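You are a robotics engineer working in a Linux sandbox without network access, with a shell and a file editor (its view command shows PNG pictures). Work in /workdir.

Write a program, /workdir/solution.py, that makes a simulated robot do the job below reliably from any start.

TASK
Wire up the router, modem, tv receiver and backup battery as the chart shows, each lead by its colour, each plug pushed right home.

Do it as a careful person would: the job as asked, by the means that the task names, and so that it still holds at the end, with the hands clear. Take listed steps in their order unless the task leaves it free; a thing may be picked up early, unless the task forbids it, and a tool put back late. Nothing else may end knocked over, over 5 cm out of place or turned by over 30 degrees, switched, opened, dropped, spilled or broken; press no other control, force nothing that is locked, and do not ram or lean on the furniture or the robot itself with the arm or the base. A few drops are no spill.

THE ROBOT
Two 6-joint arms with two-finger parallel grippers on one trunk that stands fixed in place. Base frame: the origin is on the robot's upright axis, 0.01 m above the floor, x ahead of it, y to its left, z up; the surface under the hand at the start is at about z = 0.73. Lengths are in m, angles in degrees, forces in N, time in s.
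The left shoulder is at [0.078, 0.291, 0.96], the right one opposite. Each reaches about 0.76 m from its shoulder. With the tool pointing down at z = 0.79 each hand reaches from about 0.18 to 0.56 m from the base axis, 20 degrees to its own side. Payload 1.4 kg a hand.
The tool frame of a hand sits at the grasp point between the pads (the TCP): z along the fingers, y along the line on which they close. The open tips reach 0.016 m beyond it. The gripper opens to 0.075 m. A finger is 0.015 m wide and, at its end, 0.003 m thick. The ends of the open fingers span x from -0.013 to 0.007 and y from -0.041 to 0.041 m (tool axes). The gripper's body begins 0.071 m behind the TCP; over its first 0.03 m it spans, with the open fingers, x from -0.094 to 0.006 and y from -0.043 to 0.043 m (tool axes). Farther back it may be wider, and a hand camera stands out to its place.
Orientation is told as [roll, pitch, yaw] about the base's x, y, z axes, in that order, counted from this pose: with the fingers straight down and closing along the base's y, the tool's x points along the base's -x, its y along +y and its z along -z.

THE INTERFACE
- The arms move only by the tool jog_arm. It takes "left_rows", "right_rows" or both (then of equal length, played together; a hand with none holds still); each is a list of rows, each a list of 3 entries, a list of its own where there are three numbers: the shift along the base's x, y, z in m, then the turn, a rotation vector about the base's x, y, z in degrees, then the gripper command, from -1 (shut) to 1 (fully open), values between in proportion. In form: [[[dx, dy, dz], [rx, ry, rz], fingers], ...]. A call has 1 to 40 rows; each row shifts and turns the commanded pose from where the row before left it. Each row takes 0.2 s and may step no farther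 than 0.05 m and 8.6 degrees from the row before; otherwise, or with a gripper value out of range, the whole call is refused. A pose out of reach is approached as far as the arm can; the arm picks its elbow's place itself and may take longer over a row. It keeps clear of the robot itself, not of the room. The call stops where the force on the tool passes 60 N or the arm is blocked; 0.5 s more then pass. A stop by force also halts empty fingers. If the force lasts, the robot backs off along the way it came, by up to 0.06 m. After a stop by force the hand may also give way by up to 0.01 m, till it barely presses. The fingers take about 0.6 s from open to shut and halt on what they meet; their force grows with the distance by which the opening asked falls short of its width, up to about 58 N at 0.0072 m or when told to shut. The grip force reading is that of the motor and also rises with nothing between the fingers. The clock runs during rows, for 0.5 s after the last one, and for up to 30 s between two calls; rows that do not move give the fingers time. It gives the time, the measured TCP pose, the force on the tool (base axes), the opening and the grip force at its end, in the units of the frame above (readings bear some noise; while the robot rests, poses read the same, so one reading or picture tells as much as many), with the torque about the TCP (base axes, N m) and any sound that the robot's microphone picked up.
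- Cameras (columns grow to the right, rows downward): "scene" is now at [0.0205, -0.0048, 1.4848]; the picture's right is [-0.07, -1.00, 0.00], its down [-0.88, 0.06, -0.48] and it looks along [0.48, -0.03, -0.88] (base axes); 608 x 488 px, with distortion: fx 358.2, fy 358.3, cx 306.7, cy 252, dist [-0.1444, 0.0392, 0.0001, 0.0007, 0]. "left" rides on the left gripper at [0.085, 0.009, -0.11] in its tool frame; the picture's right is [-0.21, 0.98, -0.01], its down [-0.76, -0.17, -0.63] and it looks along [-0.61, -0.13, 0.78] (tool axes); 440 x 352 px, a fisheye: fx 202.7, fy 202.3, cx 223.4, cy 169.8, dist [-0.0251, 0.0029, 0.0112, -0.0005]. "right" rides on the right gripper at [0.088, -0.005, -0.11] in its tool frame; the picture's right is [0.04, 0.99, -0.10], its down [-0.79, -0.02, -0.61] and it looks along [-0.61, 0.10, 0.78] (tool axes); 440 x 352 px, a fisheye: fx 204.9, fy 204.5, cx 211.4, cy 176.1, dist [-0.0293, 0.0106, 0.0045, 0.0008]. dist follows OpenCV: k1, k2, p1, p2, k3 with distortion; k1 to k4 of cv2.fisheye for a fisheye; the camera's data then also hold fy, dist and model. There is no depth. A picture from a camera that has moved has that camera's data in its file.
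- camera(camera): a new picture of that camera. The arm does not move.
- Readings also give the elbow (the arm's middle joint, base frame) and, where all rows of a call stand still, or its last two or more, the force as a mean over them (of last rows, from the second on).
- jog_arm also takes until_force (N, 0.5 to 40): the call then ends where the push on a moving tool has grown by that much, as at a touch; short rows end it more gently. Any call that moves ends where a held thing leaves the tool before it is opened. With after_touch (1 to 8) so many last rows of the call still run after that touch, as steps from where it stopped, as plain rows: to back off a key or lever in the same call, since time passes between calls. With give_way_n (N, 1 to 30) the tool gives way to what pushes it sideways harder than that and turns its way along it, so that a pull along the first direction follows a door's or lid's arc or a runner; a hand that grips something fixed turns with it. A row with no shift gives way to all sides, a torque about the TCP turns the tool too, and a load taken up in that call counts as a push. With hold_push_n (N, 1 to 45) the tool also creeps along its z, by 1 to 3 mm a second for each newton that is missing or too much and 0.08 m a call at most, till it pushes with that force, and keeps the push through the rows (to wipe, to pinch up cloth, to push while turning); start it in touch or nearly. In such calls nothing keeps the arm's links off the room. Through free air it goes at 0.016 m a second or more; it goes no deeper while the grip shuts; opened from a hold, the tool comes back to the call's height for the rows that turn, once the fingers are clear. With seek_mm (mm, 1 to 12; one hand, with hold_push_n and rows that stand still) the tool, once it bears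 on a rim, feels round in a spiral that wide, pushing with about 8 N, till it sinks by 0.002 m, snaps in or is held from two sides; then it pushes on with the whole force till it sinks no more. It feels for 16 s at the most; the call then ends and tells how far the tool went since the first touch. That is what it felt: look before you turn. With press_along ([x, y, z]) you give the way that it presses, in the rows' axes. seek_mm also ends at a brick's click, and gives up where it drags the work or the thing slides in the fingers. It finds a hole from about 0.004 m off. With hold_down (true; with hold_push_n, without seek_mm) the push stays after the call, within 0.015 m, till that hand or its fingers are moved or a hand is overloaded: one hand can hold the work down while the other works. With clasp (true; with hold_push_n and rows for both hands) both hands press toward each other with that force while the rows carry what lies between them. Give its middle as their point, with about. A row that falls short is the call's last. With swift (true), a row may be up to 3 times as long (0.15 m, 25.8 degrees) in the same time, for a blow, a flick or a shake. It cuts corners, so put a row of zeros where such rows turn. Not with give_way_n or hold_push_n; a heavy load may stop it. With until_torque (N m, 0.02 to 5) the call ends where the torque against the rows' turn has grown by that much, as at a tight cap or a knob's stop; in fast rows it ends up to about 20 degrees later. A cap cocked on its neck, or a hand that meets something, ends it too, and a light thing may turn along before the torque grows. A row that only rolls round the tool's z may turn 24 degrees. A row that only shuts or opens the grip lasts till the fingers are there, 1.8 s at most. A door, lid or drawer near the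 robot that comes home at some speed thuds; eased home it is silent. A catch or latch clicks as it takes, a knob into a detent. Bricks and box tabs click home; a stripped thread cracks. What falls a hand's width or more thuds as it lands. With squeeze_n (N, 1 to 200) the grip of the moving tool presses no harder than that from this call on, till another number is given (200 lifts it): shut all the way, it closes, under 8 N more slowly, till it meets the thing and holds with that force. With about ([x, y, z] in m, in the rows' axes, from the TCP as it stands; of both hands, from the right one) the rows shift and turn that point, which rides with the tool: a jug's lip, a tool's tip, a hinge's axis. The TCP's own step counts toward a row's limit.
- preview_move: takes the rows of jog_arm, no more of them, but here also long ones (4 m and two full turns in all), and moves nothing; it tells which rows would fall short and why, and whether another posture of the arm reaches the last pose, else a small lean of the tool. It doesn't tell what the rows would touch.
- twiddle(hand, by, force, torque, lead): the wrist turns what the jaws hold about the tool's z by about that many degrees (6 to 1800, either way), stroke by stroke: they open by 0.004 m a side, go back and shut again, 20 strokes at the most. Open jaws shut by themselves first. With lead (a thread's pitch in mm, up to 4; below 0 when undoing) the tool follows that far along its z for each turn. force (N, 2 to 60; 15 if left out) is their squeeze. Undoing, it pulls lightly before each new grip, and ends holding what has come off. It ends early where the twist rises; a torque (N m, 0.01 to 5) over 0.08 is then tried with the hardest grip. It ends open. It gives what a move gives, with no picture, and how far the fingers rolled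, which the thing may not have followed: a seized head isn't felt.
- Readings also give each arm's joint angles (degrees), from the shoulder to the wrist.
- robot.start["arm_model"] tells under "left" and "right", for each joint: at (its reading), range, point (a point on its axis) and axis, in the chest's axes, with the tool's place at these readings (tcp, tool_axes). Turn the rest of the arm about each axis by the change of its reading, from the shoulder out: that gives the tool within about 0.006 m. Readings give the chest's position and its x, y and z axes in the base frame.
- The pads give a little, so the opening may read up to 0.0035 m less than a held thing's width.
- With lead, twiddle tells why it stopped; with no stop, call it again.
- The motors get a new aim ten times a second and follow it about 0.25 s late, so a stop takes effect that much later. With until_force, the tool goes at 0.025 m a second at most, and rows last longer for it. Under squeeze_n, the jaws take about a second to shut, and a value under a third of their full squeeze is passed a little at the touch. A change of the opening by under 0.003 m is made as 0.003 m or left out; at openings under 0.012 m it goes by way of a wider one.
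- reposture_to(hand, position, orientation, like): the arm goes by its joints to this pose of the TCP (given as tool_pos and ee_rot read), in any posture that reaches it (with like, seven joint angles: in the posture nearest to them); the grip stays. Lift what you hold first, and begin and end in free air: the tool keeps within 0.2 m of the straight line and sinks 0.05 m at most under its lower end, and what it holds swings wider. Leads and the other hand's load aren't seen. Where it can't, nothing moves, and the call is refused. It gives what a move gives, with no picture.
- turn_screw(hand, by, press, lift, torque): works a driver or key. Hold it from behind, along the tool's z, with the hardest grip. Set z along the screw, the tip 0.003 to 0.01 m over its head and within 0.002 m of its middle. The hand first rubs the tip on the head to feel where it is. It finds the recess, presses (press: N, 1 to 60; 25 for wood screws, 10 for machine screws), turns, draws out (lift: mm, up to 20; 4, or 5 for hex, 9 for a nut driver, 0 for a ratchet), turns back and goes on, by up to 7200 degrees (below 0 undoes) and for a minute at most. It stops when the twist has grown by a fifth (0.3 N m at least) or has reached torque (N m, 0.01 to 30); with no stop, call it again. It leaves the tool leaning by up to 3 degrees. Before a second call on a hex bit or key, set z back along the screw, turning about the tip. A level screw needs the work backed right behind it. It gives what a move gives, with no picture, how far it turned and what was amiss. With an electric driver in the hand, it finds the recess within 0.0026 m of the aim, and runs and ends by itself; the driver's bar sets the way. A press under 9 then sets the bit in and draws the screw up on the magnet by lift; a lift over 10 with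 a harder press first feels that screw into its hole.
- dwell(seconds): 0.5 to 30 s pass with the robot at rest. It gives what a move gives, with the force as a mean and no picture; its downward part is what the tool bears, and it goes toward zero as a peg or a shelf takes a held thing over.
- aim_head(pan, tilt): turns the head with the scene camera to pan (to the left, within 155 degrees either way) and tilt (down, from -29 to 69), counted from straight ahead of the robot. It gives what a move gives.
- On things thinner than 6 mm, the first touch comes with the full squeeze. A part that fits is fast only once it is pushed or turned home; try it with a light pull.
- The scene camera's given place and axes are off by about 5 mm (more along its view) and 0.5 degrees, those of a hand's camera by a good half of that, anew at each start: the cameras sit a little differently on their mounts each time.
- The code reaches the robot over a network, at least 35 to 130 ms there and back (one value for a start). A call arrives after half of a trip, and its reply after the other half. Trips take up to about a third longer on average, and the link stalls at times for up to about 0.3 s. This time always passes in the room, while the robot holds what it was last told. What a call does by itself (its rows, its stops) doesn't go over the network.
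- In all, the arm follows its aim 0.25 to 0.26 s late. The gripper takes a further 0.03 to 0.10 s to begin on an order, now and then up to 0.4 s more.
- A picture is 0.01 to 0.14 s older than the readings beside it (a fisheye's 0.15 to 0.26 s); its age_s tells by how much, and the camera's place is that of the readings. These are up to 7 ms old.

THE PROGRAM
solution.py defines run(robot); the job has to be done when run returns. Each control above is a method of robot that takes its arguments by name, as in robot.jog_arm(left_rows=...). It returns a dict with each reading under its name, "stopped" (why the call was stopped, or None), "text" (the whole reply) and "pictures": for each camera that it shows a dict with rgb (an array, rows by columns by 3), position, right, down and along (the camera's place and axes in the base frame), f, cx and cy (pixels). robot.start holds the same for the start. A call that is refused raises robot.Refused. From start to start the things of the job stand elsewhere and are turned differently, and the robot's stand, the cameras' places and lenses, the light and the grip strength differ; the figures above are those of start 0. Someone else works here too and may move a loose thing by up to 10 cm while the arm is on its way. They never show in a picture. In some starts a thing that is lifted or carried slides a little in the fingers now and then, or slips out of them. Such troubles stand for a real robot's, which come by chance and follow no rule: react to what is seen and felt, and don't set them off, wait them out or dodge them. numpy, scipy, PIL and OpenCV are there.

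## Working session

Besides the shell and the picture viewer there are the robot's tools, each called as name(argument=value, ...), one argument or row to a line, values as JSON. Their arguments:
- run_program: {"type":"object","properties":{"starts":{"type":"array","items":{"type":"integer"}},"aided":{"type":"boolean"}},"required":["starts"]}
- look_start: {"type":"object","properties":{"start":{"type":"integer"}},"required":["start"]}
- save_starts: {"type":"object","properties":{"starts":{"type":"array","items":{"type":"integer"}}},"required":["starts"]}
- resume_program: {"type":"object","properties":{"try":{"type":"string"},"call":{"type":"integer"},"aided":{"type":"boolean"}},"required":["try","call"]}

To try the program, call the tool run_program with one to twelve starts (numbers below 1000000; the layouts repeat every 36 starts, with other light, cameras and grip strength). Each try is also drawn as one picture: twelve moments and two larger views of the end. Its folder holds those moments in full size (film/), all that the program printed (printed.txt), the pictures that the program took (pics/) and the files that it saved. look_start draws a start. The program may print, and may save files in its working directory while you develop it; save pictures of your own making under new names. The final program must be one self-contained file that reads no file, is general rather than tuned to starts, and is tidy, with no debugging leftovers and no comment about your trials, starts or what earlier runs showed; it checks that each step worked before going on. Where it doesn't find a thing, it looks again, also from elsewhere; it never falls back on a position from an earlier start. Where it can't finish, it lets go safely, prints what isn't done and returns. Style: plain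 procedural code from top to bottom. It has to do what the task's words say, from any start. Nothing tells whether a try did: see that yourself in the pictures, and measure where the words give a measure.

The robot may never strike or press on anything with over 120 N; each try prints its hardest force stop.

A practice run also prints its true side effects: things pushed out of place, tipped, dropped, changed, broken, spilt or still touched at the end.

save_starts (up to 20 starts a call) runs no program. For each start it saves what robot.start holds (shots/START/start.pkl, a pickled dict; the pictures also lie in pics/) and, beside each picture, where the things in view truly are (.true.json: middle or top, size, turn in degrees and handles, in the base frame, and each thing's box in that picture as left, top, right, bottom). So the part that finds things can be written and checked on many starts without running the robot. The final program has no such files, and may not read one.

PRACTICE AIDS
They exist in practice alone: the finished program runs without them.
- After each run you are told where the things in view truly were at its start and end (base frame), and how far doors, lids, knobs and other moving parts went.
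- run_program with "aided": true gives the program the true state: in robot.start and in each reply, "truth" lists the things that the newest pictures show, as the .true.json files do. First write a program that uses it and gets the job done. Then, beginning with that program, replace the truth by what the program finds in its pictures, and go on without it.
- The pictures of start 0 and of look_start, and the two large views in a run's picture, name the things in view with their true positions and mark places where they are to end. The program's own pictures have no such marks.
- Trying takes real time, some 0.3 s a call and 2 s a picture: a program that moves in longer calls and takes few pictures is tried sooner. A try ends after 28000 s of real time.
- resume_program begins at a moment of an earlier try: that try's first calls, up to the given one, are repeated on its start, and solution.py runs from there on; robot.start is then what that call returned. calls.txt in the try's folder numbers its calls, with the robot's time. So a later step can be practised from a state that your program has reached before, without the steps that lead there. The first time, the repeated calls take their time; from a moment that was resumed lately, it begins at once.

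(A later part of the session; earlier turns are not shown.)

```bash
cd /workdir/dev; cat src/30_arm.py
```

```text
# ---------------------------------------------------------------- the arms

# Joint angles count from the posture with the upper arm upright, the forearm ahead and the tool down.
FINGERS_DOWN = np.diag([-1.0, 1, -1])
LINKS = np.array([[20, 0, 0], [0, 0, 264], [245, 0, 60], [0, 0, -74], [0, 0, 0], [-44, 0, -166.3]]) * MM
JOINT_TURNS = (rot_z, rot_y, rot_y, rot_y, rot_x, rot_z)
JOINT_RANGE = np.array([[-148, 148], [-88, 118], [-64, 85], [-178, -2], [-88, 88], [-118, 118]]) * DEG
STIFFNESS = np.array([80, 80, 80, 10, 10, 10])
FRICTION = np.array([0.35, 0.6, 0.65, 0.6, 0.65, 0.35]) * DEG
UNREAD_GIVE = 0.047
TRAVEL_HEIGHT = 0.085

# The fingers are wedges. Their outline in the tool's frame, in mm: by z, the thickness and the front edge's x.
FINGER_BACK, FINGER_END = 6, 16
FINGER_Z = [-63, -47.3, -32, -16.2, -0.6, 12.8, 16]
FINGER_THICKNESS = [29.1, 22.9, 16.4, 9.9, 6, 3.9, 3.4]
FINGER_FRONT = [-79, -55.5, -42.7, -33, -22.6, -10.2, -5]

# What the readings may be off by: the row's place and yaw, then for each arm its joints' zeros and their sag.
ERROR_SIZES = np.r_[[8 * MM] * 3, 0.7 * DEG, np.tile(np.array([1, 1.5, 1.5, 2.5, 2.5, 3, 1, 1, 1]) * DEG, 2)]
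ERRORS_OF = {"left": slice(4, 13), "right": slice(13, 22)}


def shoulder_of(hand):
    return np.array([0.06, 0.3 * SIDE[hand], 0.96])


def tool_at(hand, joints):
    """The tool's pose in the base frame at these joint angles."""
    place, axes = shoulder_of(hand), np.eye(3)
    for turn, angle, link in zip(JOINT_TURNS, joints, LINKS):
        axes = axes @ turn(angle)
        place = place + axes @ link
    return make_pose(place, axes @ FINGERS_DOWN)


def joints_for(hand, tool):
    """The joint angles for a tool pose in the base frame; out of reach, the elbow is straight."""
    axes = tool[:3, :3] @ FINGERS_DOWN
    wrist = tool[:3, 3] - axes @ LINKS[5] - shoulder_of(hand)
    swing = np.arctan2(wrist[1], wrist[0])
    m = rot_z(-swing) @ axes
    pitch, lean, roll = np.arctan2(m[0, 2], m[2, 2]), -np.arcsin(m[1, 2]), np.arctan2(m[1, 0], m[1, 1])
    out, _, up = rot_z(-swing) @ wrist - LINKS[0] - rot_y(pitch) @ LINKS[3]
    upper, fore = LINKS[1, 2], np.linalg.norm(LINKS[2])
    bend = np.arccos(np.clip((out ** 2 + up ** 2 - upper ** 2 - fore ** 2) / (2 * upper * fore), -1, 1))
    lift = np.arctan2(out, up) - np.arctan2(fore * np.sin(bend), upper + fore * np.cos(bend))
    elbow = bend - np.arctan2(LINKS[2, 0], LINKS[2, 2])
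    return np.array([swing, lift, elbow, pitch - lift - elbow, lean, roll])


def joint_errors(errors, hand, joints):
    """How far the joints truly are from their readings: zeros, and sag by the weight that each bears."""
    zeros, sag = np.split(errors[ERRORS_OF[hand]], [6])
    upper, fore, tool = np.cumsum(joints[1:4])
    loads = np.array([0.6 * np.sin(upper) + 0.4 * np.cos(fore), np.cos(fore) - 0.3 * np.sin(tool), -np.sin(tool)])
    return zeros + np.r_[0, sag * loads, 0, 0]


def row_pose(job, errors):
    return nudged(job.row, np.r_[errors[:3], 0, 0, errors[3]])


def true_pose(job, hand, reading, errors=None):
    """Where in the row's frame the tool truly is when it reads like this."""
    errors = job.errors if errors is None else errors
    joints = joints_for(hand, reading)
    return inverse(row_pose(job, errors)) @ tool_at(hand, joints + joint_errors(errors, hand, joints))


def joints_to_read(job, hand, tool):
    """The joint readings at which the tool truly has this pose in the row's frame."""
    joints = joints_for(hand, row_pose(job, job.errors) @ tool)
    return joints - joint_errors(job.errors, hand, joints)


def leeway(job, hand, tool):
    """How far the joint nearest to its end is from it, with the tool at this pose."""
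    joints = joints_to_read(job, hand, tool)
    return np.minimum(joints - JOINT_RANGE[:, 0], JOINT_RANGE[:, 1] - joints).min()


def learn(job, misfit, noise):
    """Improves the known errors by one measurement; misfit(errors) is nought where they explain it."""
    errors = job.errors
    for _ in range(2):
        miss = misfit(errors)
        slopes = np.transpose([(misfit(errors + step) - miss) / 1e-5 for step in 1e-5 * np.eye(len(errors))])
        gain = job.doubt @ slopes.T @ np.linalg.inv(slopes @ job.doubt @ slopes.T + noise)
        errors = job.errors - gain @ (miss + slopes @ (job.errors - errors))
    job.errors, job.doubt = errors, job.doubt - gain @ slopes @ job.doubt


def read_pose(job, hand):
    axes = Rotation.from_euler("xyz", job.state[hand + "_ee_rot"], degrees=True).as_matrix()
    return make_pose(job.state[hand + "_tool_pos"], axes @ FINGERS_DOWN)


def tool_now(job, hand):
    """The tool's true pose; under load the links give a little more than the motors read."""
    return true_pose(job, hand, tool_at(hand, joints_now(job, hand) - UNREAD_GIVE * lag_of(job, hand)))


def joints_now(job, hand):
    return joints_for(hand, read_pose(job, hand))


def lag_of(job, hand):
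    """How far each joint trails its aim."""
    return joints_for(hand, job.aim[hand]) - joints_now(job, hand)


def tips_in_tool(tilt):
    """The fingertips' frame: between their lowest corners, level when the fingers lean ahead by the tilt."""
    return make_pose(np.array([FINGER_BACK, 0, FINGER_END]) * MM, FINGERS_DOWN @ rot_y(tilt))


def tool_for(place, yaw, tilt):
    """The tool pose with the fingertips at a place, leaning by the tilt toward the heading yaw."""
    return make_pose(place, rot_z(yaw)) @ inverse(tips_in_tool(tilt))


def finger_corners(opening, side, margin=0.0):
    """Points in the tool's frame whose hull holds one finger, grown by a margin in mm."""
    return np.vstack([corners((front, FINGER_BACK), side * (opening / 2 / MM + np.array([-margin, thick + margin])), [z + margin])
                      for z, thick, front in zip(FINGER_Z, FINGER_THICKNESS, FINGER_FRONT)]) * MM


# ---------------------------------------------------------------- moving

def fell_short(reply):
    return any("out of reach" in key for key in reply)


def send(job, hand, steps, **options):
    """Plays steps (shift and rotation vector, base axes) on one hand; tells whether all were made."""
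    fingers = float(np.clip(job.opening[hand] / 0.0375 - 1, -1, 1))
    for first in range(0, len(steps), 40):
        part = steps[first:first + 40]
        rows = [[step[:3].tolist(), (step[3:] / DEG).tolist(), fingers] for step in part]
        job.state = job.robot.jog_arm(**{hand + "_rows": rows}, **options)
        job.sounds += str(job.state.get("heard", ""))
        if job.state.get("heard"): note("    heard", job.state["heard"])  # DEV
        if job.state["stopped"] or fell_short(job.state):
            note("    STOPPED", hand, job.state["stopped"], {k: v for k, v in job.state.items() if "reach" in k})  # DEV
            job.aim[hand] = read_pose(job, hand)
            return False
        for step in part:
            job.aim[hand] = nudged(job.aim[hand], step)
    return True


def steps_through(aims, stride):
    steps = []
    for start, goal in zip(aims, aims[1:]):
        step = step_between(start, goal)
        count = max(1, int(np.ceil(max(np.linalg.norm(step[:3]) / stride, np.linalg.norm(step[3:]) / (8 * DEG)))))
        steps += [step / count] * count
    return steps


def aim_at(job, hand, *postures, stride=0.035, rest=0):
    """Takes the arm's aim through these joint angles, each kept within its range."""
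    aims = [tool_at(hand, np.clip(joints, *(JOINT_RANGE + [1 * DEG, -1 * DEG]).T)) for joints in postures]
    return send(job, hand, steps_through([job.aim[hand]] + aims, stride) + [np.zeros(6)] * rest)


def move(job, hand, *poses, stride=0.035):
    """Takes the tool through true poses in the row's frame."""
    return aim_at(job, hand, *(joints_to_read(job, hand, pose) for pose in poses), stride=stride)


def ease(job, hand, goal, lead=0.0, stride=0.005):
    """Takes the tool to a near pose, leading each joint by what its friction holds it back; tells the joints' ways."""
    joints = joints_to_read(job, hand, goal)
    ways = np.tanh((joints - joints_now(job, hand)) / (0.35 * FRICTION))
    aim_at(job, hand, joints + job.bias[hand] + ways * job.friction[hand] + lead, stride=stride)
    return ways


def settle(job, hand, goal, within, tries=2):
    """Eases the tool through free air till it is near enough to a pose, and learns how its joints lag."""
    for _ in range(tries):
        miss = step_between(tool_now(job, hand), goal)
        if np.linalg.norm(miss[:3]) < within and np.linalg.norm(miss[3:]) < 1.2 * DEG:
            return
        ways = ease(job, hand, goal)
        unforeseen = np.clip(lag_of(job, hand) - job.bias[hand] - ways * job.friction[hand], -FRICTION, FRICTION) * abs(ways)
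        job.bias[hand] = np.clip(job.bias[hand] + 0.3 * unforeseen, -3 * FRICTION, 3 * FRICTION)
        job.friction[hand] = np.clip(job.friction[hand] + 0.12 * unforeseen * ways, 0.3 * FRICTION, 2.5 * FRICTION)


def lead_for(job, hand, joints, force, point):
    """How far the aim must lead each soft joint for a point of the tool to press with a force, and not tip."""
    tool, force = tool_at(hand, joints), job.row[:3, :3] @ force
    slopes = [(carry(tool_at(hand, joints + step), point) - carry(tool, point)) / 1e-5 for step in 1e-5 * np.eye(6)]
    return slopes @ force / STIFFNESS


def stance_of(tool):
    """The fingertips' place, the heading and the tilt of a tool pose."""
    heading = np.arctan2(-tool[0, 1], tool[1, 1])
    ahead, _, up = rot_z(-heading) @ tool[:3, 2]
    return carry(tool, tips_in_tool(0)[:3, 3]), heading, np.arctan2(ahead, -up)


def bearing(job, hand, place):
    """The heading from an arm's shoulder to a place."""
    x, y, _ = place - carry(inverse(job.row), shoulder_of(hand))
    return np.arctan2(y, x)


def path_between(job, hand, origin, goal, by):
    """Poses that take the fingertips by way of some places to a goal, turning the way that the wrist can."""
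    (start, heading, tilt), (end, last_heading, last_tilt) = stance_of(origin), stance_of(goal)
    twist, last_twist = wrapped(heading - bearing(job, hand, start)), wrapped(last_heading - bearing(job, hand, end))
    stops = np.array([start, *by, end])
    lengths = np.r_[0, np.cumsum(np.linalg.norm(np.diff(stops, axis=0), axis=1) + 1e-6)]
    count = int(max(lengths[-1] / 0.04, abs(last_twist - twist) / (22 * DEG))) + 2
    shoulder, poses = carry(inverse(job.row), shoulder_of(hand)), []
    nearest = min(0.33, *np.linalg.norm((stops - shoulder)[[0, -1], :2], axis=1))
    for share in np.linspace(0, 1, count)[1:-1]:
        place = np.array([np.interp(share * lengths[-1], lengths, axis) for axis in stops.T])
        out = (place - shoulder) * [1, 1, 0]
        place += unit(out) * max(0, nearest - np.linalg.norm(out))
        poses.append(tool_for(place, bearing(job, hand, place) + twist + share * (last_twist - twist), tilt + share * (last_tilt - tilt)))
    return poses + [goal]


def raised(tool, height=TRAVEL_HEIGHT):
    """The pose, lifted as far as is needed to have the fingertips at this height."""
    return shifted(tool, [0, 0, max(0, height - stance_of(tool)[0][2])])


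def travel(job, hand, *goals, by=()):
    """Lifts the hand clear of the boxes, takes it over and lowers it through the goals; the other hand makes room."""
    park(job, "left" if hand == "right" else "right")
    start = tool_now(job, hand)
    step = step_between(start, goals[0])
    if np.linalg.norm(step[:2]) < 0.015 and np.linalg.norm(step[3:]) < 12 * DEG:
        return move(job, hand, *goals)
    return move(job, hand, raised(start), *path_between(job, hand, raised(start), raised(goals[0]), by), *goals)


def set_fingers(job, hand, opening, rows=1, **options):
    job.opening[hand] = opening
    send(job, hand, [np.zeros(6)] * rows, **options)


def look(job, camera):
    """A picture, taken once the arms have come to rest."""
    time.sleep(0.35)
    return job.robot.camera(camera=camera)["pictures"][camera]


# ---------------------------------------------------------------- placing the hands by their cameras

def clear_of_hand(job, hand, picture, margin=2.0):
    """Which pixels of a hand's picture show neither the hand nor the dark outside the lens."""
    mask = np.zeros(picture["rgb"].shape[:2], np.uint8)
    cv2.circle(mask, (round(picture["cx"]), round(picture["cy"])), 212, 1, -1)
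    for side in (1, -1):
        outline = project(picture, job.mount[hand], finger_corners(job.state[hand + "_grip_width"], side, margin))
        for first in range(0, len(outline) - 4, 4):
            paint_hull(mask, outline[first:first + 8], 0)
    body = corners((-94, 8), np.linspace(-1, 1, 7) * (35 + 500 * job.state[hand + "_grip_width"]), (-58, -200)) * MM
    paint_hull(mask, project(picture, job.mount[hand], body), 0)
    return mask > 0


def finger_edges(opening):
    """Points on the fingers' outline as their camera sees it, with points just along and just outside it."""
    def outline(z, out):
        half = opening / 2 / MM
        outer = np.c_[z * 0 + FINGER_BACK - 1.5, half + np.interp(z, FINGER_Z, FINGER_THICKNESS) + out, z]
        inner = np.c_[np.interp(z, FINGER_Z, FINGER_FRONT), z * 0 + half + 1.1 - out, z][5:]
        end = [[FINGER_BACK - 1.7, half + 2.25 + z[-1] - 13, FINGER_END + out]] * 4
        one = np.vstack([outer, inner, end]) * MM
        return np.vstack([one, one * [1, -1, 1]])
    z = np.linspace(-46, 13, 20)
    return outline(z, 0), outline(z + 0.1, 0), outline(z, 0.1)


def find_mount(picture, grey, told, opening):
    """Where a hand's camera truly sits on the tool, by the outline of the dark fingers."""
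    points, along, outside = finger_edges(opening)
    pixels = project(picture, told, points)
    normals = unit(project(picture, told, along) - pixels)[:, ::-1] * [1, -1]
    normals *= np.sign(((project(picture, told, outside) - pixels) * normals).sum(1))[:, None]

    def rise(at):
        return sample(grey, at + normals) - sample(grey, at - normals)

    shifts = corners(range(-18, 19), range(-18, 19), [0])[:, None, :2]
    pixels = pixels + shifts[np.clip(rise(pixels + shifts), -10, 25).sum(1).argmax()]
    slack, step = np.repeat([3 * MM, 0.4 * DEG], 3), np.zeros(6)
    for reach in (5, 3, 2):
        tried = pixels + np.arange(-reach, reach + 0.01, 0.125)[:, None, None] * normals
        rises = rise(tried)
        weights = np.maximum(rises - 0.7 * rises.max(0), 1e-9)[..., None]
        edges, clear = (tried * weights).sum(0) / weights.sum(0), rises.max(0) > 12

        def misfit(x):
            across = ((project(picture, nudged(told, x * slack), points) - edges) * normals).sum(1)
            return np.r_[across * clear / 0.3, x]

        step = least_squares(misfit, step, loss="soft_l1", f_scale=1.5).x
        pixels = project(picture, nudged(told, step * slack), points)
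    return nudged(told, step * slack)


def place_hand(job, hand, picture, reading=None, reaches=(7, 3, 2)):
    """The tool's true pose by the boxes in its camera's picture, or None; the arm's errors are learnt from it."""
    reading = read_pose(job, hand) if reading is None else reading
    guess = true_pose(job, hand, reading) @ job.mount[hand]
    fit = place_camera(picture, guess, job.size, reaches, clear_of_hand(job, hand, picture),
                       slack=reaches[0] * MM, size_slack=job.size_doubt)
    if fit is None:
        return None
    if fit.marks >= 8:
        share = job.size_doubt ** 2 / (job.size_doubt ** 2 + 0.001 ** 2)
        job.size += share * (fit.size - job.size)
        job.size_doubt = np.sqrt(job.size_doubt ** 2 + share * (fit.spread[6, 6] - job.size_doubt ** 2))
    noise = 4 * fit.spread[:6, :6] + np.diag(np.repeat([1.5 * MM, 0.4 * DEG], 3) ** 2)
    learn(job, lambda errors: step_between(fit.camera, true_pose(job, hand, reading, errors) @ job.mount[hand]), noise)
    return fit.camera @ inverse(job.mount[hand])


def calibrate(job, hand):
    """Shows a hand's camera the boxes from several sides, to learn its mount and the arm's errors."""
    side, shots = SIDE[hand], []
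    job.opening[hand] = 0.06
    for x, y, z, yaw, tilt in ((-0.14, 0.26, 0.13, -45, 5), (-0.09, 0.2, 0.1, 0, 30), (-0.03, 0.16, 0.13, -10, 55),
                               (-0.06, 0.04, 0.1, -20, 35), (-0.1, 0.08, 0.11, 45, 25), (-0.1, 0.16, 0.16, 10, 0)):
        pose = tool_for([x, y * side, z], yaw * side * DEG, tilt * DEG)
        if leeway(job, hand, pose) > 3 * DEG:
            move(job, hand, pose)
            shots.append((look(job, hand), read_pose(job, hand)))
    brightest = np.sort([grey_of(picture) for picture, _ in shots], axis=0)[-3:].mean(0)
    job.mount[hand] = find_mount(shots[0][0], brightest, job.mount[hand], job.state[hand + "_grip_width"])
    return sum(place_hand(job, hand, *shot, reaches=(30, 8, 3, 2)) is not None for shot in shots)


def park(job, hand):
    """Takes a hand up and out to its side, out of the head camera's view of the table."""
    goal = np.array([68 * SIDE[hand], 2, 20, -42, 0, 0]) * DEG
    start = joints_for(hand, shifted(job.aim[hand], [0, 0, max(0, 0.85 - job.aim[hand][2, 3])]))
    if abs(start - goal).max() > 4 * DEG:
        aim_at(job, hand, *np.linspace(start, goal, 5), stride=0.048)


def begin(robot):
    """What the program knows, as it stands at the start."""
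    job = SimpleNamespace(robot=robot, state=robot.start, opening={hand: 0.06 for hand in SIDE},
                          errors=np.zeros(len(ERROR_SIZES)), doubt=np.diag(ERROR_SIZES ** 2), size_doubt=0.006, sounds="", reach={})
    job.aim = {hand: read_pose(job, hand) for hand in SIDE}
    job.bias, job.friction = dict.fromkeys(SIDE, np.zeros(6)), dict.fromkeys(SIDE, 0.8 * FRICTION)
    job.mount = {hand: inverse(job.aim[hand]) @ told_camera(robot.start["pictures"][hand]) for hand in SIDE}
    return job
```

```bash
cd /workdir/dev; cat src/40_plugs.py
```

```text
# ---------------------------------------------------------------- seeing plugs and leads

# A plug's frame lies in the middle of its body, x toward the metal nose. Millimetres at size 1:
# the body's width and height, then the nose's length, width and height.
PLUGS = {"round": (12, 12, 9.5, 5.5, 5.5), "network": (14.2, 12, 14, 12, 8.3), "flat": (16, 10, 10, 12.3, 4.5)}
HALF_BODY, LEAD_WIDTH = 13, 4
HUES = {"red": 358, "yellow": 46, "green": 132, "blue": 218}
TABLE_X, TABLE_Y = (-0.235, 0.4), (-0.59, 0.59)


def plug_parts(kind, size):
    """Points in a plug's frame whose hulls are its body, its sleeve and its nose."""
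    def ring(x, width, height, rounded):
        turn = np.arange(16) * np.pi / 8 if rounded else np.arange(1, 8, 2) * np.pi / 4
        gain = 0.5 if rounded else 0.5 ** 0.5
        return np.c_[turn * 0 + x, gain * width * np.cos(turn), gain * height * np.sin(turn)] * size * MM

    width, height, length, *nose = PLUGS[kind]
    return (np.vstack([ring(x, width, height, kind == "round") for x in (-HALF_BODY, HALF_BODY)]),
            np.vstack([ring(-HALF_BODY, 7, 7, True), ring(-HALF_BODY - 10, 5, 5, True)]),
            np.vstack([ring(x, *nose, kind == "round") for x in (HALF_BODY, HALF_BODY + length)]))


def on_table(points, margin=0.0):
    x, y = points[..., 0], points[..., 1]
    return (x > TABLE_X[0] + margin) & (x < TABLE_X[1]) & (y > TABLE_Y[0] + margin) & (y < TABLE_Y[1] - margin)


def box_blocks(job, margin=0.0):
    """The lowest and highest corner of each box."""
    return [box_corners(box, job.size, margin)[[0, -1]] for box in BOXES]


def tab_blocks(job):
    """The same for the tabs by which the boxes are screwed down."""
    return [on_box(box, np.array([[-25, -13, 0], [0, 13, 4]]), job.size) for box in BOXES]


def plug_blocks(sockets):
    """The same for plugs that sit in these sockets."""
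    return [socket.place + np.array([[-40, -10, -9], [0, 10, 9]]) * MM for socket in sockets]


def filled(job):
    return [socket for socket in job.sockets if socket.filled]


def meets(blocks, eye, points):
    """Which lines of sight, from the eye through the points, run into a block."""
    hit = np.zeros(points.shape[:-1], bool)
    for block in blocks:
        ends = (block - eye) / (points - eye + 1e-12)[..., None, :]
        hit |= np.maximum(ends.min(-2).max(-1), 0) < ends.max(-2).min(-1)
    return hit


def colour_maps(rgb, pale):
    """For each bright colour, from 0 to 1, how much the pixels have of it beyond a pale tint."""
    hue, saturation, value = cv2.split(cv2.cvtColor(np.float32(rgb), cv2.COLOR_RGB2HSV))
    strength = np.clip((saturation * np.minimum(value / 0.4, 1) - pale) / 0.35, 0, 1)
    return {colour: np.float32(strength * np.clip(2.5 - abs(wrapped((hue - own) * DEG)) / (12 * DEG), 0, 1))
            for colour, own in HUES.items()}


def table_view(job, picture, camera, free, middle, half, cell):
    """A picture spread out on the table, with a map from 0 to 1 for each lead's colour."""
    xs, ys = (middle[i] + np.arange(-round(half[i] / cell), round(half[i] / cell) + 1) * cell for i in (0, 1))
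    grid = np.stack(np.meshgrid(xs, ys, [6 * MM], indexing="ij"), -1)[:, :, 0]
    pixels = project(picture, camera, grid)
    seen = (sample(np.pad(np.float32(free[1:-1, 1:-1]), 1), pixels) > 0.99) & on_table(grid)
    seen &= ~meets([job.chart] + plug_blocks(filled(job)), camera[:3, 3], grid)
    bare = seen & ~meets(box_blocks(job, 3) + tab_blocks(job), camera[:3, 3], grid)
    rgb = sample(np.float32(picture["rgb"]), pixels) + 4
    white = np.median(rgb[bare], axis=0) if bare.any() else np.float32([128] * 3)
    rgb /= white
    maps = {colour: found * seen for colour, found in colour_maps(rgb, np.where(bare, 0.1, 0.3)).items()}
    value = rgb.max(-1)
    window = cv2.getStructuringElement(cv2.MORPH_ELLIPSE, (round(16 * MM / cell) * 2 + 1,) * 2)
    ground = cv2.morphologyEx(np.minimum(cv2.GaussianBlur(value, (0, 0), 2), 1.1) * bare, cv2.MORPH_CLOSE, window)
    maps["black"] = np.clip((0.8 - value / (ground + 1e-3)) / 0.3, 0, 1) * np.clip(7 * rgb.min(-1) / value - 4, 0, 1) * bare
    return SimpleNamespace(grid=grid, cell=cell, eye=camera[:3, 3], seen=seen, bare=bare, maps=maps,
                           rgb=rgb,  # DEV
                           clutter=np.max(list(maps.values()), axis=0))


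def value_at(view, values, places):
    """What a map of a view holds at some places on the table."""
    cells = (np.reshape(places, (-1, 3)) - view.grid[0, 0])[:, 1::-1] / view.cell
    return sample(np.float32(values), cells.reshape(-1, np.shape(places)[-2], 2)).reshape(np.shape(places)[:-1])


def head_view(job):
    """The whole table as the head sees it, with both hands out of the way."""
    for hand in SIDE:
        park(job, hand)
    picture = look(job, "scene")
    return table_view(job, picture, job.head, np.ones(picture["rgb"].shape[:2], bool), (0.02, 0), (0.26, 0.6), 2 * MM)


def hand_view(job, hand, place):
    """The table round a place as a hand's camera sees it."""
    picture = look(job, hand)
    camera = tool_now(job, hand) @ job.mount[hand]
    return table_view(job, picture, camera, clear_of_hand(job, hand, picture, 1), place, (0.08, 0.08), 0.75 * MM)


def plug_stencil(view, parts, place, heading):
    """Weights that add up to one on the colour map of a plug that lies at about this place."""
    reach, sight = round(36 * MM / view.cell), place - view.eye

    def shade(points, grown=0.0):
        points = points @ rot_z(heading).T
        flat = (points - points[:, 2:] * sight / sight[2])[:, None, 1::-1] + grown * unit(corners((-1, 0, 1), (-1, 0, 1), [0])[:, :2])
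        mask = np.zeros((6 * reach + 3,) * 2, np.float32)
        paint_hull(mask, (flat.reshape(-1, 2) / view.cell + reach) * 3 + 1)
        return cv2.resize(mask, (2 * reach + 1,) * 2, interpolation=cv2.INTER_AREA)

    body, sleeve, nose = parts
    inside, beside = shade(body), 1 - shade(body, 1 * MM)
    zones = ((0.65, inside * (1 - shade(nose))), (0.35, shade(sleeve, -0.5 * MM) * beside),
             (-0.6, shade(body, 4 * MM) * (1 - inside) * (1 - shade(sleeve, 1 * MM))), (-0.4, shade(nose) * beside))
    return sum(weight * zone / max(zone.sum(), 20 * (MM / view.cell) ** 2) for weight, zone in zones)


def search_plug(job, view, colour, kind, near, reach, headings):
    """The place and heading, within reach of a place, at which a plug fits the view best."""
    span = round(36 * MM / view.cell) + round(reach / view.cell)
    middle = np.round((near[:2] - view.grid[0, 0, :2]) / view.cell)
    known = view.bare if colour == "black" else view.seen
    window = cv2.warpAffine(np.float32(np.where(known, view.maps[colour], 0.3)), np.c_[np.eye(2), span - middle[::-1]],
                            (2 * span + 1,) * 2, borderValue=0.3)
    parts, place, best = plug_parts(kind, job.size), view.grid[0, 0] + np.r_[middle, 0] * view.cell, None
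    for heading in headings:
        scores = cv2.matchTemplate(window, np.float32(plug_stencil(view, parts, place, heading)), cv2.TM_CCORR)
        _, score, _, at = cv2.minMaxLoc(scores)
        if best is None or score > best.score:
            shift = (np.array(at[::-1]) - len(scores) // 2) * view.cell
            best = SimpleNamespace(colour=colour, kind=kind, view=view, score=score, heading=heading, place=place + np.r_[shift, 0])
    return best


def search_any_plug(job, view, colour, near, reach):
    """The same for whichever kind of plug that lead has, lying any way round."""
    kinds = sorted({socket.kind for socket in job.sockets if socket.colour == colour and not socket.filled})
    rough = max((search_plug(job, view, colour, kind, near, reach, np.arange(0, 360, 9) * DEG) for kind in kinds),
                key=lambda plug: plug.score)
    return max((search_plug(job, view, colour, kind, rough.place, 4 * MM, rough.heading + np.arange(-8, 9, 2) * DEG) for kind in kinds),
               key=lambda plug: plug.score)


def find_plugs(job, view, colour):
    """What looks like plugs of a colour on the table, the clearest first."""
    thick = cv2.GaussianBlur(np.float32(view.maps[colour]), (0, 0), 5 * MM / view.cell)
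    found = []
    while thick.max() > 0.45 and len(found) < 8:
        place = view.grid[np.unravel_index(thick.argmax(), thick.shape)]
        thick[np.linalg.norm(view.grid - place, axis=-1) < 16 * MM] = 0
        found.append(search_any_plug(job, view, colour, place, 14 * MM))
    plugs = []
    for plug in sorted(found, key=lambda plug: -plug.score):
        offsets = [abs((plug.place - other.place) @ rot_z(other.heading)) for other in plugs]
        if plug.score > 0.35 and all(along > 24 * MM or across > 9 * MM for along, across, _ in offsets):
            plugs.append(plug)
    return plugs


def crowding(spot, first, last):
    """How much lies beside a stretch of a plug or lead, in mm along it, where the fingers have to go."""
    edge = PLUGS.get(spot.kind, [LEAD_WIDTH])[0] / 2 + 3.3 * spot.view.cell / MM
    sides = np.array([corners(np.arange(first, last + 1, 1.5), side * np.linspace(edge, edge + 8, 6), [0]) for side in (1, -1)])
    return value_at(spot.view, spot.view.clutter, spot.place + sides * MM @ rot_z(spot.heading).T).mean(1).max()


def lead_spots(view, colour):
    """Places where a lead runs straight and on its own, so that it can be taken there."""
    lead, sigma = np.float32(view.maps[colour]), MM / view.cell
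    sharp, wide = (cv2.GaussianBlur(lead, (0, 0), blur * sigma) for blur in (1.5, 6))
    dx, dy = np.gradient(sharp)
    even, odd, total = (cv2.GaussianBlur(term, (0, 0), 5 * sigma) for term in (dy * dy - dx * dx, -2 * dx * dy, dx * dx + dy * dy))
    crest = sharp > 0.9 * cv2.dilate(sharp, np.ones((3, 3)))
    cells = np.argwhere(crest & view.bare & (sharp > 0.2) & (wide < 0.62 * sharp) & (np.hypot(even, odd) > 0.75 * total))
    return [SimpleNamespace(colour=colour, kind="lead", view=view, place=view.grid[i, j], heading=np.arctan2(odd[i, j], even[i, j]) / 2)
            for i, j in cells]


def way_along(view, colour, start):
    """A map of how far it is from a place along a lead; where the lead seems broken off, a guess."""
    distance = np.linalg.norm((view.grid - start)[..., :2], axis=-1)
    lead = cv2.dilate(np.uint8(view.maps[colour] > 0.15), np.ones((3, 3))) > 0
    way, reached = np.full(lead.shape, np.inf), distance < 8 * MM
    for step in range(round(0.7 / view.cell)):
        way[reached & np.isinf(way)] = 1.1 * step * view.cell
        reached = (cv2.dilate(np.uint8(reached), np.ones((3, 3))) > 0) & lead
    return np.where(np.isinf(way), distance + 0.1, way)
```

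```bash
cd /workdir/dev; cat src/50_handling.py
```

```text
# ---------------------------------------------------------------- taking plugs up and laying them down

# A plug is pushed in with the fingers leaning toward its nose, their tips on the rear of its body.
TILT, GRIP_BEHIND = 33 * DEG, 9.5 * MM

# Points on the fingers, the gripper's body and its camera, in the tool's frame; and the robot's own shelf.
FINGERS = np.vstack([finger_corners(0.027, side) for side in (1, -1)])
HAND = np.vstack([FINGERS, (FINGERS[2:] + FINGERS[:-2]) / 2, corners((-94, -60, -27, 6), (-45, -15, 15, 45), (-71, -130)) * MM,
                  corners((65, 108), (-22, 22), (-98, -135)) * MM])
SHELF = np.array([[-0.3, -0.46, 0.86], [0.16, 0.46, 0.92]])

# Where, and turned which ways, a plug may be laid down in front of the boxes.
LAY_PLACES = corners(np.arange(-0.17, -0.07, 0.023), np.arange(-0.45, 0.46, 0.025), [0])
LAY_HEADINGS = np.arange(0, 360, 10) * DEG


def room_at(job, tool, sockets):
    """How far the hand keeps off the boxes, the chart, the shelf and the plugs in some sockets."""
    def gap(points, blocks):
        low, high = np.transpose(blocks, (1, 0, 2))[:, :, None]
        return np.linalg.norm(points - np.clip(points, low, high), axis=-1).min()

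    points = carry(tool, HAND)
    return min(gap(points, box_blocks(job) + plug_blocks(sockets) + [job.chart]), gap(carry(job.row, points), [SHELF]))


def can_stand(job, hand, tool, sockets):
    """Whether the hand can come down to this pose and go up again."""
    return leeway(job, hand, tool) > 4 * DEG and leeway(job, hand, raised(tool)) > 1 * DEG and room_at(job, tool, sockets) > 6 * MM


def reach_of(job, hand, tilt):
    """For each place and heading to lay down at, whether the hand can stand there with this tilt."""
    if (hand, tilt) not in job.reach:
        job.reach[hand, tilt] = np.array([[abs(wrapped(heading - bearing(job, hand, place))) < 135 * DEG
                                           and can_stand(job, hand, tool_for(place, heading, tilt), job.sockets)
                                           for heading in LAY_HEADINGS] for place in LAY_PLACES])
    return job.reach[hand, tilt]


def socket_for(job, plug):
    """The nearest empty socket that the chart gives to this plug."""
    empty = [socket for socket in job.sockets if not socket.filled and socket.colour == plug.colour]
    return min(empty, key=lambda socket: (socket.kind != plug.kind, np.linalg.norm(socket.place - plug.place)))


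def plan_laying(job, spot, grip):
    """The cost, place and heading of the best way to lay down what is taken with this grip."""
    scene, ways = job.scene, np.c_[np.cos(LAY_HEADINGS), np.sin(LAY_HEADINGS), 0 * LAY_HEADINGS]
    own = (scene.maps[spot.colour] > 0.15) & (np.linalg.norm(scene.grid - spot.place, axis=-1) < 0.05)
    free = cv2.distanceTransform(np.uint8((scene.clutter < 0.3) | own), cv2.DIST_L2, 3) * scene.cell
    room = value_at(scene, free, LAY_PLACES[:, None, None] + ways[:, None] * np.array([[-0.025], [0], [0.02]])).min(-1)
    moved = np.linalg.norm(LAY_PLACES - spot.place, axis=1)[:, None]
    cost = 5 * np.clip(1 - room / 0.04, 0, 1) ** 2 + moved + 10 * abs(LAY_PLACES[:, :1] + 0.125) + 2 * (moved < 0.04)
    cost += 50 * ~np.roll(reach_of(job, grip.hand, grip.tilt), round(grip.turned / LAY_HEADINGS[1]), axis=1)
    ends = [socket for socket in job.sockets if socket.colour == spot.colour]
    for socket in ends:
        slack = max(np.linalg.norm(spot.place - socket.place), np.linalg.norm(ends[0].place - ends[1].place) + 0.12)
        cost += 60 * socket.filled * np.maximum(np.linalg.norm(LAY_PLACES - socket.place, axis=1) - slack, 0)[:, None]
    if spot.kind == "lead":
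        drawn = np.linalg.norm(LAY_PLACES - spot.end, axis=1)[:, None] - np.linalg.norm(spot.place - spot.end)
        cost += 30 * np.maximum(spot.pull - drawn, 0) + 4 * moved + 0.5 * abs(wrapped(LAY_HEADINGS - spot.heading))
    else:
        socket = socket_for(job, spot)
        x, y, _ = (LAY_PLACES - spot.place + 0.08 * rot_z(spot.heading)[:, 0]).T
        bend = wrapped(np.arctan2(y, x)[:, None] - LAY_HEADINGS)
        taken = np.any([reach_of(job, hand, TILT) for hand in socket.hands], axis=0)
        for share, stray in product((0.1, 0.3, 0.5), (-12 * DEG, 12 * DEG)):
            sprung = np.int32(np.round((LAY_HEADINGS + share * bend + stray) / LAY_HEADINGS[1])) % len(LAY_HEADINGS)
            cost += 0.7 * ~np.take_along_axis(taken, sprung, axis=1)
        cost += 0.6 * abs(bend) + (3 * np.linalg.norm(LAY_PLACES - socket.place, axis=1) + 4 * (taken.sum(1) < 12))[:, None]
    i, j = np.unravel_index(cost.argmin(), cost.shape)
    return cost[i, j], LAY_PLACES[i], LAY_HEADINGS[j]


def grip_pose(spot, grip, height):
    """The tool's pose for a grip, with the fingertips at this height."""
    heading = spot.heading + grip.turned
    return tool_for(spot.place * [1, 1, 0] + rot_z(heading) @ [-grip.behind, 0, height], heading, grip.tilt)


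def carrying_grips(job, spot):
    """The best grip, for each hand and each way round, that can move a plug or lead on the table."""
    grips = []
    for hand, turned in product(SIDE, (0, np.pi)):
        options = [SimpleNamespace(hand=hand, turned=turned, tilt=tilt * DEG, behind=(4 - along * np.cos(turned)) * MM, final=False,
                                   cost=abs(tilt - 15) / 40 + abs(along) / 10 + 10 * crowding(spot, along - 8, along + 8))
                   for tilt in (15, 33, 0, -18) for along in ((0,) if spot.kind == "lead" else (0, 7, -7))]
        fitting = (grip for grip in sorted(options, key=lambda grip: grip.cost)
                   if grip.cost < 4.5 and can_stand(job, hand, grip_pose(spot, grip, 0), filled(job)))
        grips.append(next(fitting, None))
    return [grip for grip in grips if grip]


def choose_grip(job, spot, tolerance, before=None):
    """The grip to push a plug in with, if there is one and the plug lies free enough; else one to move it with."""
    if spot.kind != "lead" and crowding(spot, -22, 24) < tolerance:
        for hand in socket_for(job, spot).hands:
            grip = SimpleNamespace(hand=hand, turned=0, tilt=TILT, behind=GRIP_BEHIND * job.size, final=True)
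            if can_stand(job, hand, grip_pose(spot, grip, 0), filled(job)):
                return grip
    return min(carrying_grips(job, spot), default=None,
               key=lambda grip: grip.cost + plan_laying(job, spot, grip)[0] + 0.7 * (before is not None and grip.hand != before.hand))


def look_closer(job, hand, spot, reach):
    """A plug or a stretch of lead as the hand's camera finds it near where it was, or None."""
    view = hand_view(job, hand, spot.place)
    if spot.kind != "lead":
        plug = search_any_plug(job, view, spot.colour, spot.place, reach)
        dev_view(job, plug)  # DEV
        return plug if plug.score > 0.45 else None
    spots = [other for other in lead_spots(view, spot.colour) if np.linalg.norm(other.place - spot.place) < reach]
    best = min(spots, default=None, key=lambda other: np.linalg.norm(other.place - spot.place) + 0.1 * crowding(other, -8, 8))
    if best:
        best.heading = spot.heading + wrapped(2 * (best.heading - spot.heading)) / 2
        best.end, best.pull = spot.end, spot.pull
        dev_view(job, best)  # DEV
    return best


def touch_down(job, spot, grip):
    """Lowers the open fingers round a plug or lead till they rest on something; tells at what height."""
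    settle(job, grip.hand, grip_pose(spot, grip, 14 * MM), 2 * MM)
    for depth in (-5 * MM, -11 * MM, -17 * MM):
        ease(job, grip.hand, grip_pose(spot, grip, depth))
        floor = stance_of(tool_now(job, grip.hand))[0][2]
        if floor > depth + 3 * MM:
            break
    return floor


def held_width(job, hand):
    """The width of what the fingers hold, in mm at size 1."""
    return (job.state[hand + "_grip_width"] / MM + 0.9) / job.size


def take(job, spot, grip):
    """Shuts the fingers on a plug or lead and notes how it sits in them; gives it as last seen, or None."""
    hand = grip.hand
    job.opening[hand] = (PLUGS.get(spot.kind, [8])[0] + 11) * MM
    travel(job, hand, grip_pose(spot, grip, 26 * MM))
    seen = look_closer(job, hand, spot, 8 * MM)
    if seen is None or abs(wrapped(seen.heading - spot.heading)) > 20 * DEG:
        return None
    place, sight = seen.place, seen.place - seen.view.eye
    for _ in range(3):
        floor = touch_down(job, seen, grip)
        seen.place = place + sight / sight[2] * np.clip(floor, -6 * MM, 4 * MM)
        miss = step_between(tool_now(job, hand), grip_pose(seen, grip, floor))[:3] @ rot_z(seen.heading)
        note("    down: floor", round(floor / MM, 1), "miss", miss / MM, dev_plug(job, hand))  # DEV
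        if abs(miss[0]) < (3.5 if grip.final else 7) * MM and abs(miss[1]) < 4 * MM:
            break
    if floor > 8.5 * MM:
        return None
    set_fingers(job, hand, 0, 2)
    tips, heading, tilt = stance_of(tool_now(job, hand))
    ahead = (seen.place - tips) @ rot_z(heading)[:, 0]
    grip.held = tips_in_tool(tilt) @ make_pose([ahead, 0, 0], rot_z(grip.turned))
    note("    shut: width", round(held_width(job, hand), 1), "ahead", round(ahead / MM, 1), "z", round(tips[2] / MM, 1), dev_plug(job, hand))  # DEV
    return seen


def let_go(job, hand):
    set_fingers(job, hand, 0.032)
    move(job, hand, raised(tool_now(job, hand)))


def round_the_front(job, hand, goal):
    """Places by which a lead is drawn round the front of the boxes, not over them."""
    start, end = stance_of(tool_now(job, hand))[0], stance_of(goal)[0]
    stops = [[-0.09, start[1], TRAVEL_HEIGHT]] * bool(start[0] > -0.05) + [[-0.09, end[1], TRAVEL_HEIGHT]] * bool(end[0] > -0.07)
    return stops if abs(start[1] - end[1]) > 0.03 else []


def lay_down(job, spot, grip, lean=0.0):
    """Lays the held plug or lead on a free part of the table; with a lean, one that stood on edge falls flat."""
    _, place, heading = plan_laying(job, spot, grip)
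    note("  lay at", place[:2] / MM, round(wrapped(heading) / DEG), "cost", round(_, 1), "lean", lean)  # DEV
    goals = [make_pose(place + [0, 0, 8 * MM * lean], rot_z(heading) @ rot_x(way * lean)) @ inverse(grip.held) for way in (1, -1)]
    goal = max(goals, key=lambda goal: min(leeway(job, grip.hand, goal), 20 * room_at(job, goal, job.sockets)))
    travel(job, grip.hand, *(shifted(goal, [0, 0, z * MM]) for z in (20, 8, 0, -4)), by=round_the_front(job, grip.hand, goal))
    note("    laid", dev_plug(job, grip.hand))  # DEV
    let_go(job, grip.hand)
    spot.place, spot.heading = place + [0, 0, 6 * MM], heading


def fetch(job, plug, tolerance):
    """Takes a plug up ready to be pushed in, laying it down and taking it anew as often as that needs."""
    grip = choose_grip(job, plug, tolerance)
    if grip is None:
        return None
    job.opening[grip.hand] = 0.05
    travel(job, grip.hand, grip_pose(plug, grip, 0.07))
    for reach in (0.02, 0.04, 0.04, 0.04, 0.04):
        plug = look_closer(job, grip.hand, plug, reach)
        grip = plug and choose_grip(job, plug, tolerance, grip)
        note("  grip", grip and (grip.hand, "FINAL" if grip.final else (round(grip.turned), round(grip.tilt / DEG), round(grip.cost, 1))))  # DEV
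        plug = grip and take(job, plug, grip)
        if plug is None:
            return None
        width = held_width(job, grip.hand)
        kinds = {socket.kind for socket in job.sockets if socket.colour == plug.colour and not socket.filled}
        misfit, plug.kind, on_edge = min((abs(width - PLUGS[kind][side]), kind, side) for kind in kinds for side in (0, 1))
        if not 2.5 < width < 21:
            let_go(job, grip.hand)
            return None
        if grip.final and misfit < 1.1 and not on_edge and grip.hand in socket_for(job, plug).hands:
            return plug, grip
        lay_down(job, plug, grip, 50 * DEG * (on_edge and misfit < 0.6))
        tolerance += 0.03
    return None


def draw_out(job, colour, plug):
    """Takes a lead near a plug that can't be got at, or at its far end, and draws it onto the free table."""
    spots = [spot for spot in lead_spots(job.scene, colour) if crowding(spot, -10, 10) < 0.1]
    if not spots:
        return
    places = np.array([spot.place for spot in spots])
    if plug:
        order = abs(value_at(job.scene, way_along(job.scene, colour, plug.place - 0.025 * rot_z(plug.heading)[:, 0]), places) - 0.015)
    else:
        order = -np.linalg.norm(places - [-0.1, 0, 0], axis=1)
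    for index in np.argsort(order)[::3]:
        spot = spots[index]
        spot.end, spot.pull = (plug.place, 0.07) if plug else (spot.place, 0.14)
        grip = choose_grip(job, spot, 0)
        if grip:
            note("  draw out", colour, spot.place[:2] / MM, round(order[index], 3), grip.hand, round(grip.tilt / DEG))  # DEV
            spot = take(job, spot, grip)
            if spot and 2 < held_width(job, grip.hand) < 21:
                lay_down(job, spot, grip)
            else:
                let_go(job, grip.hand)
            return
```

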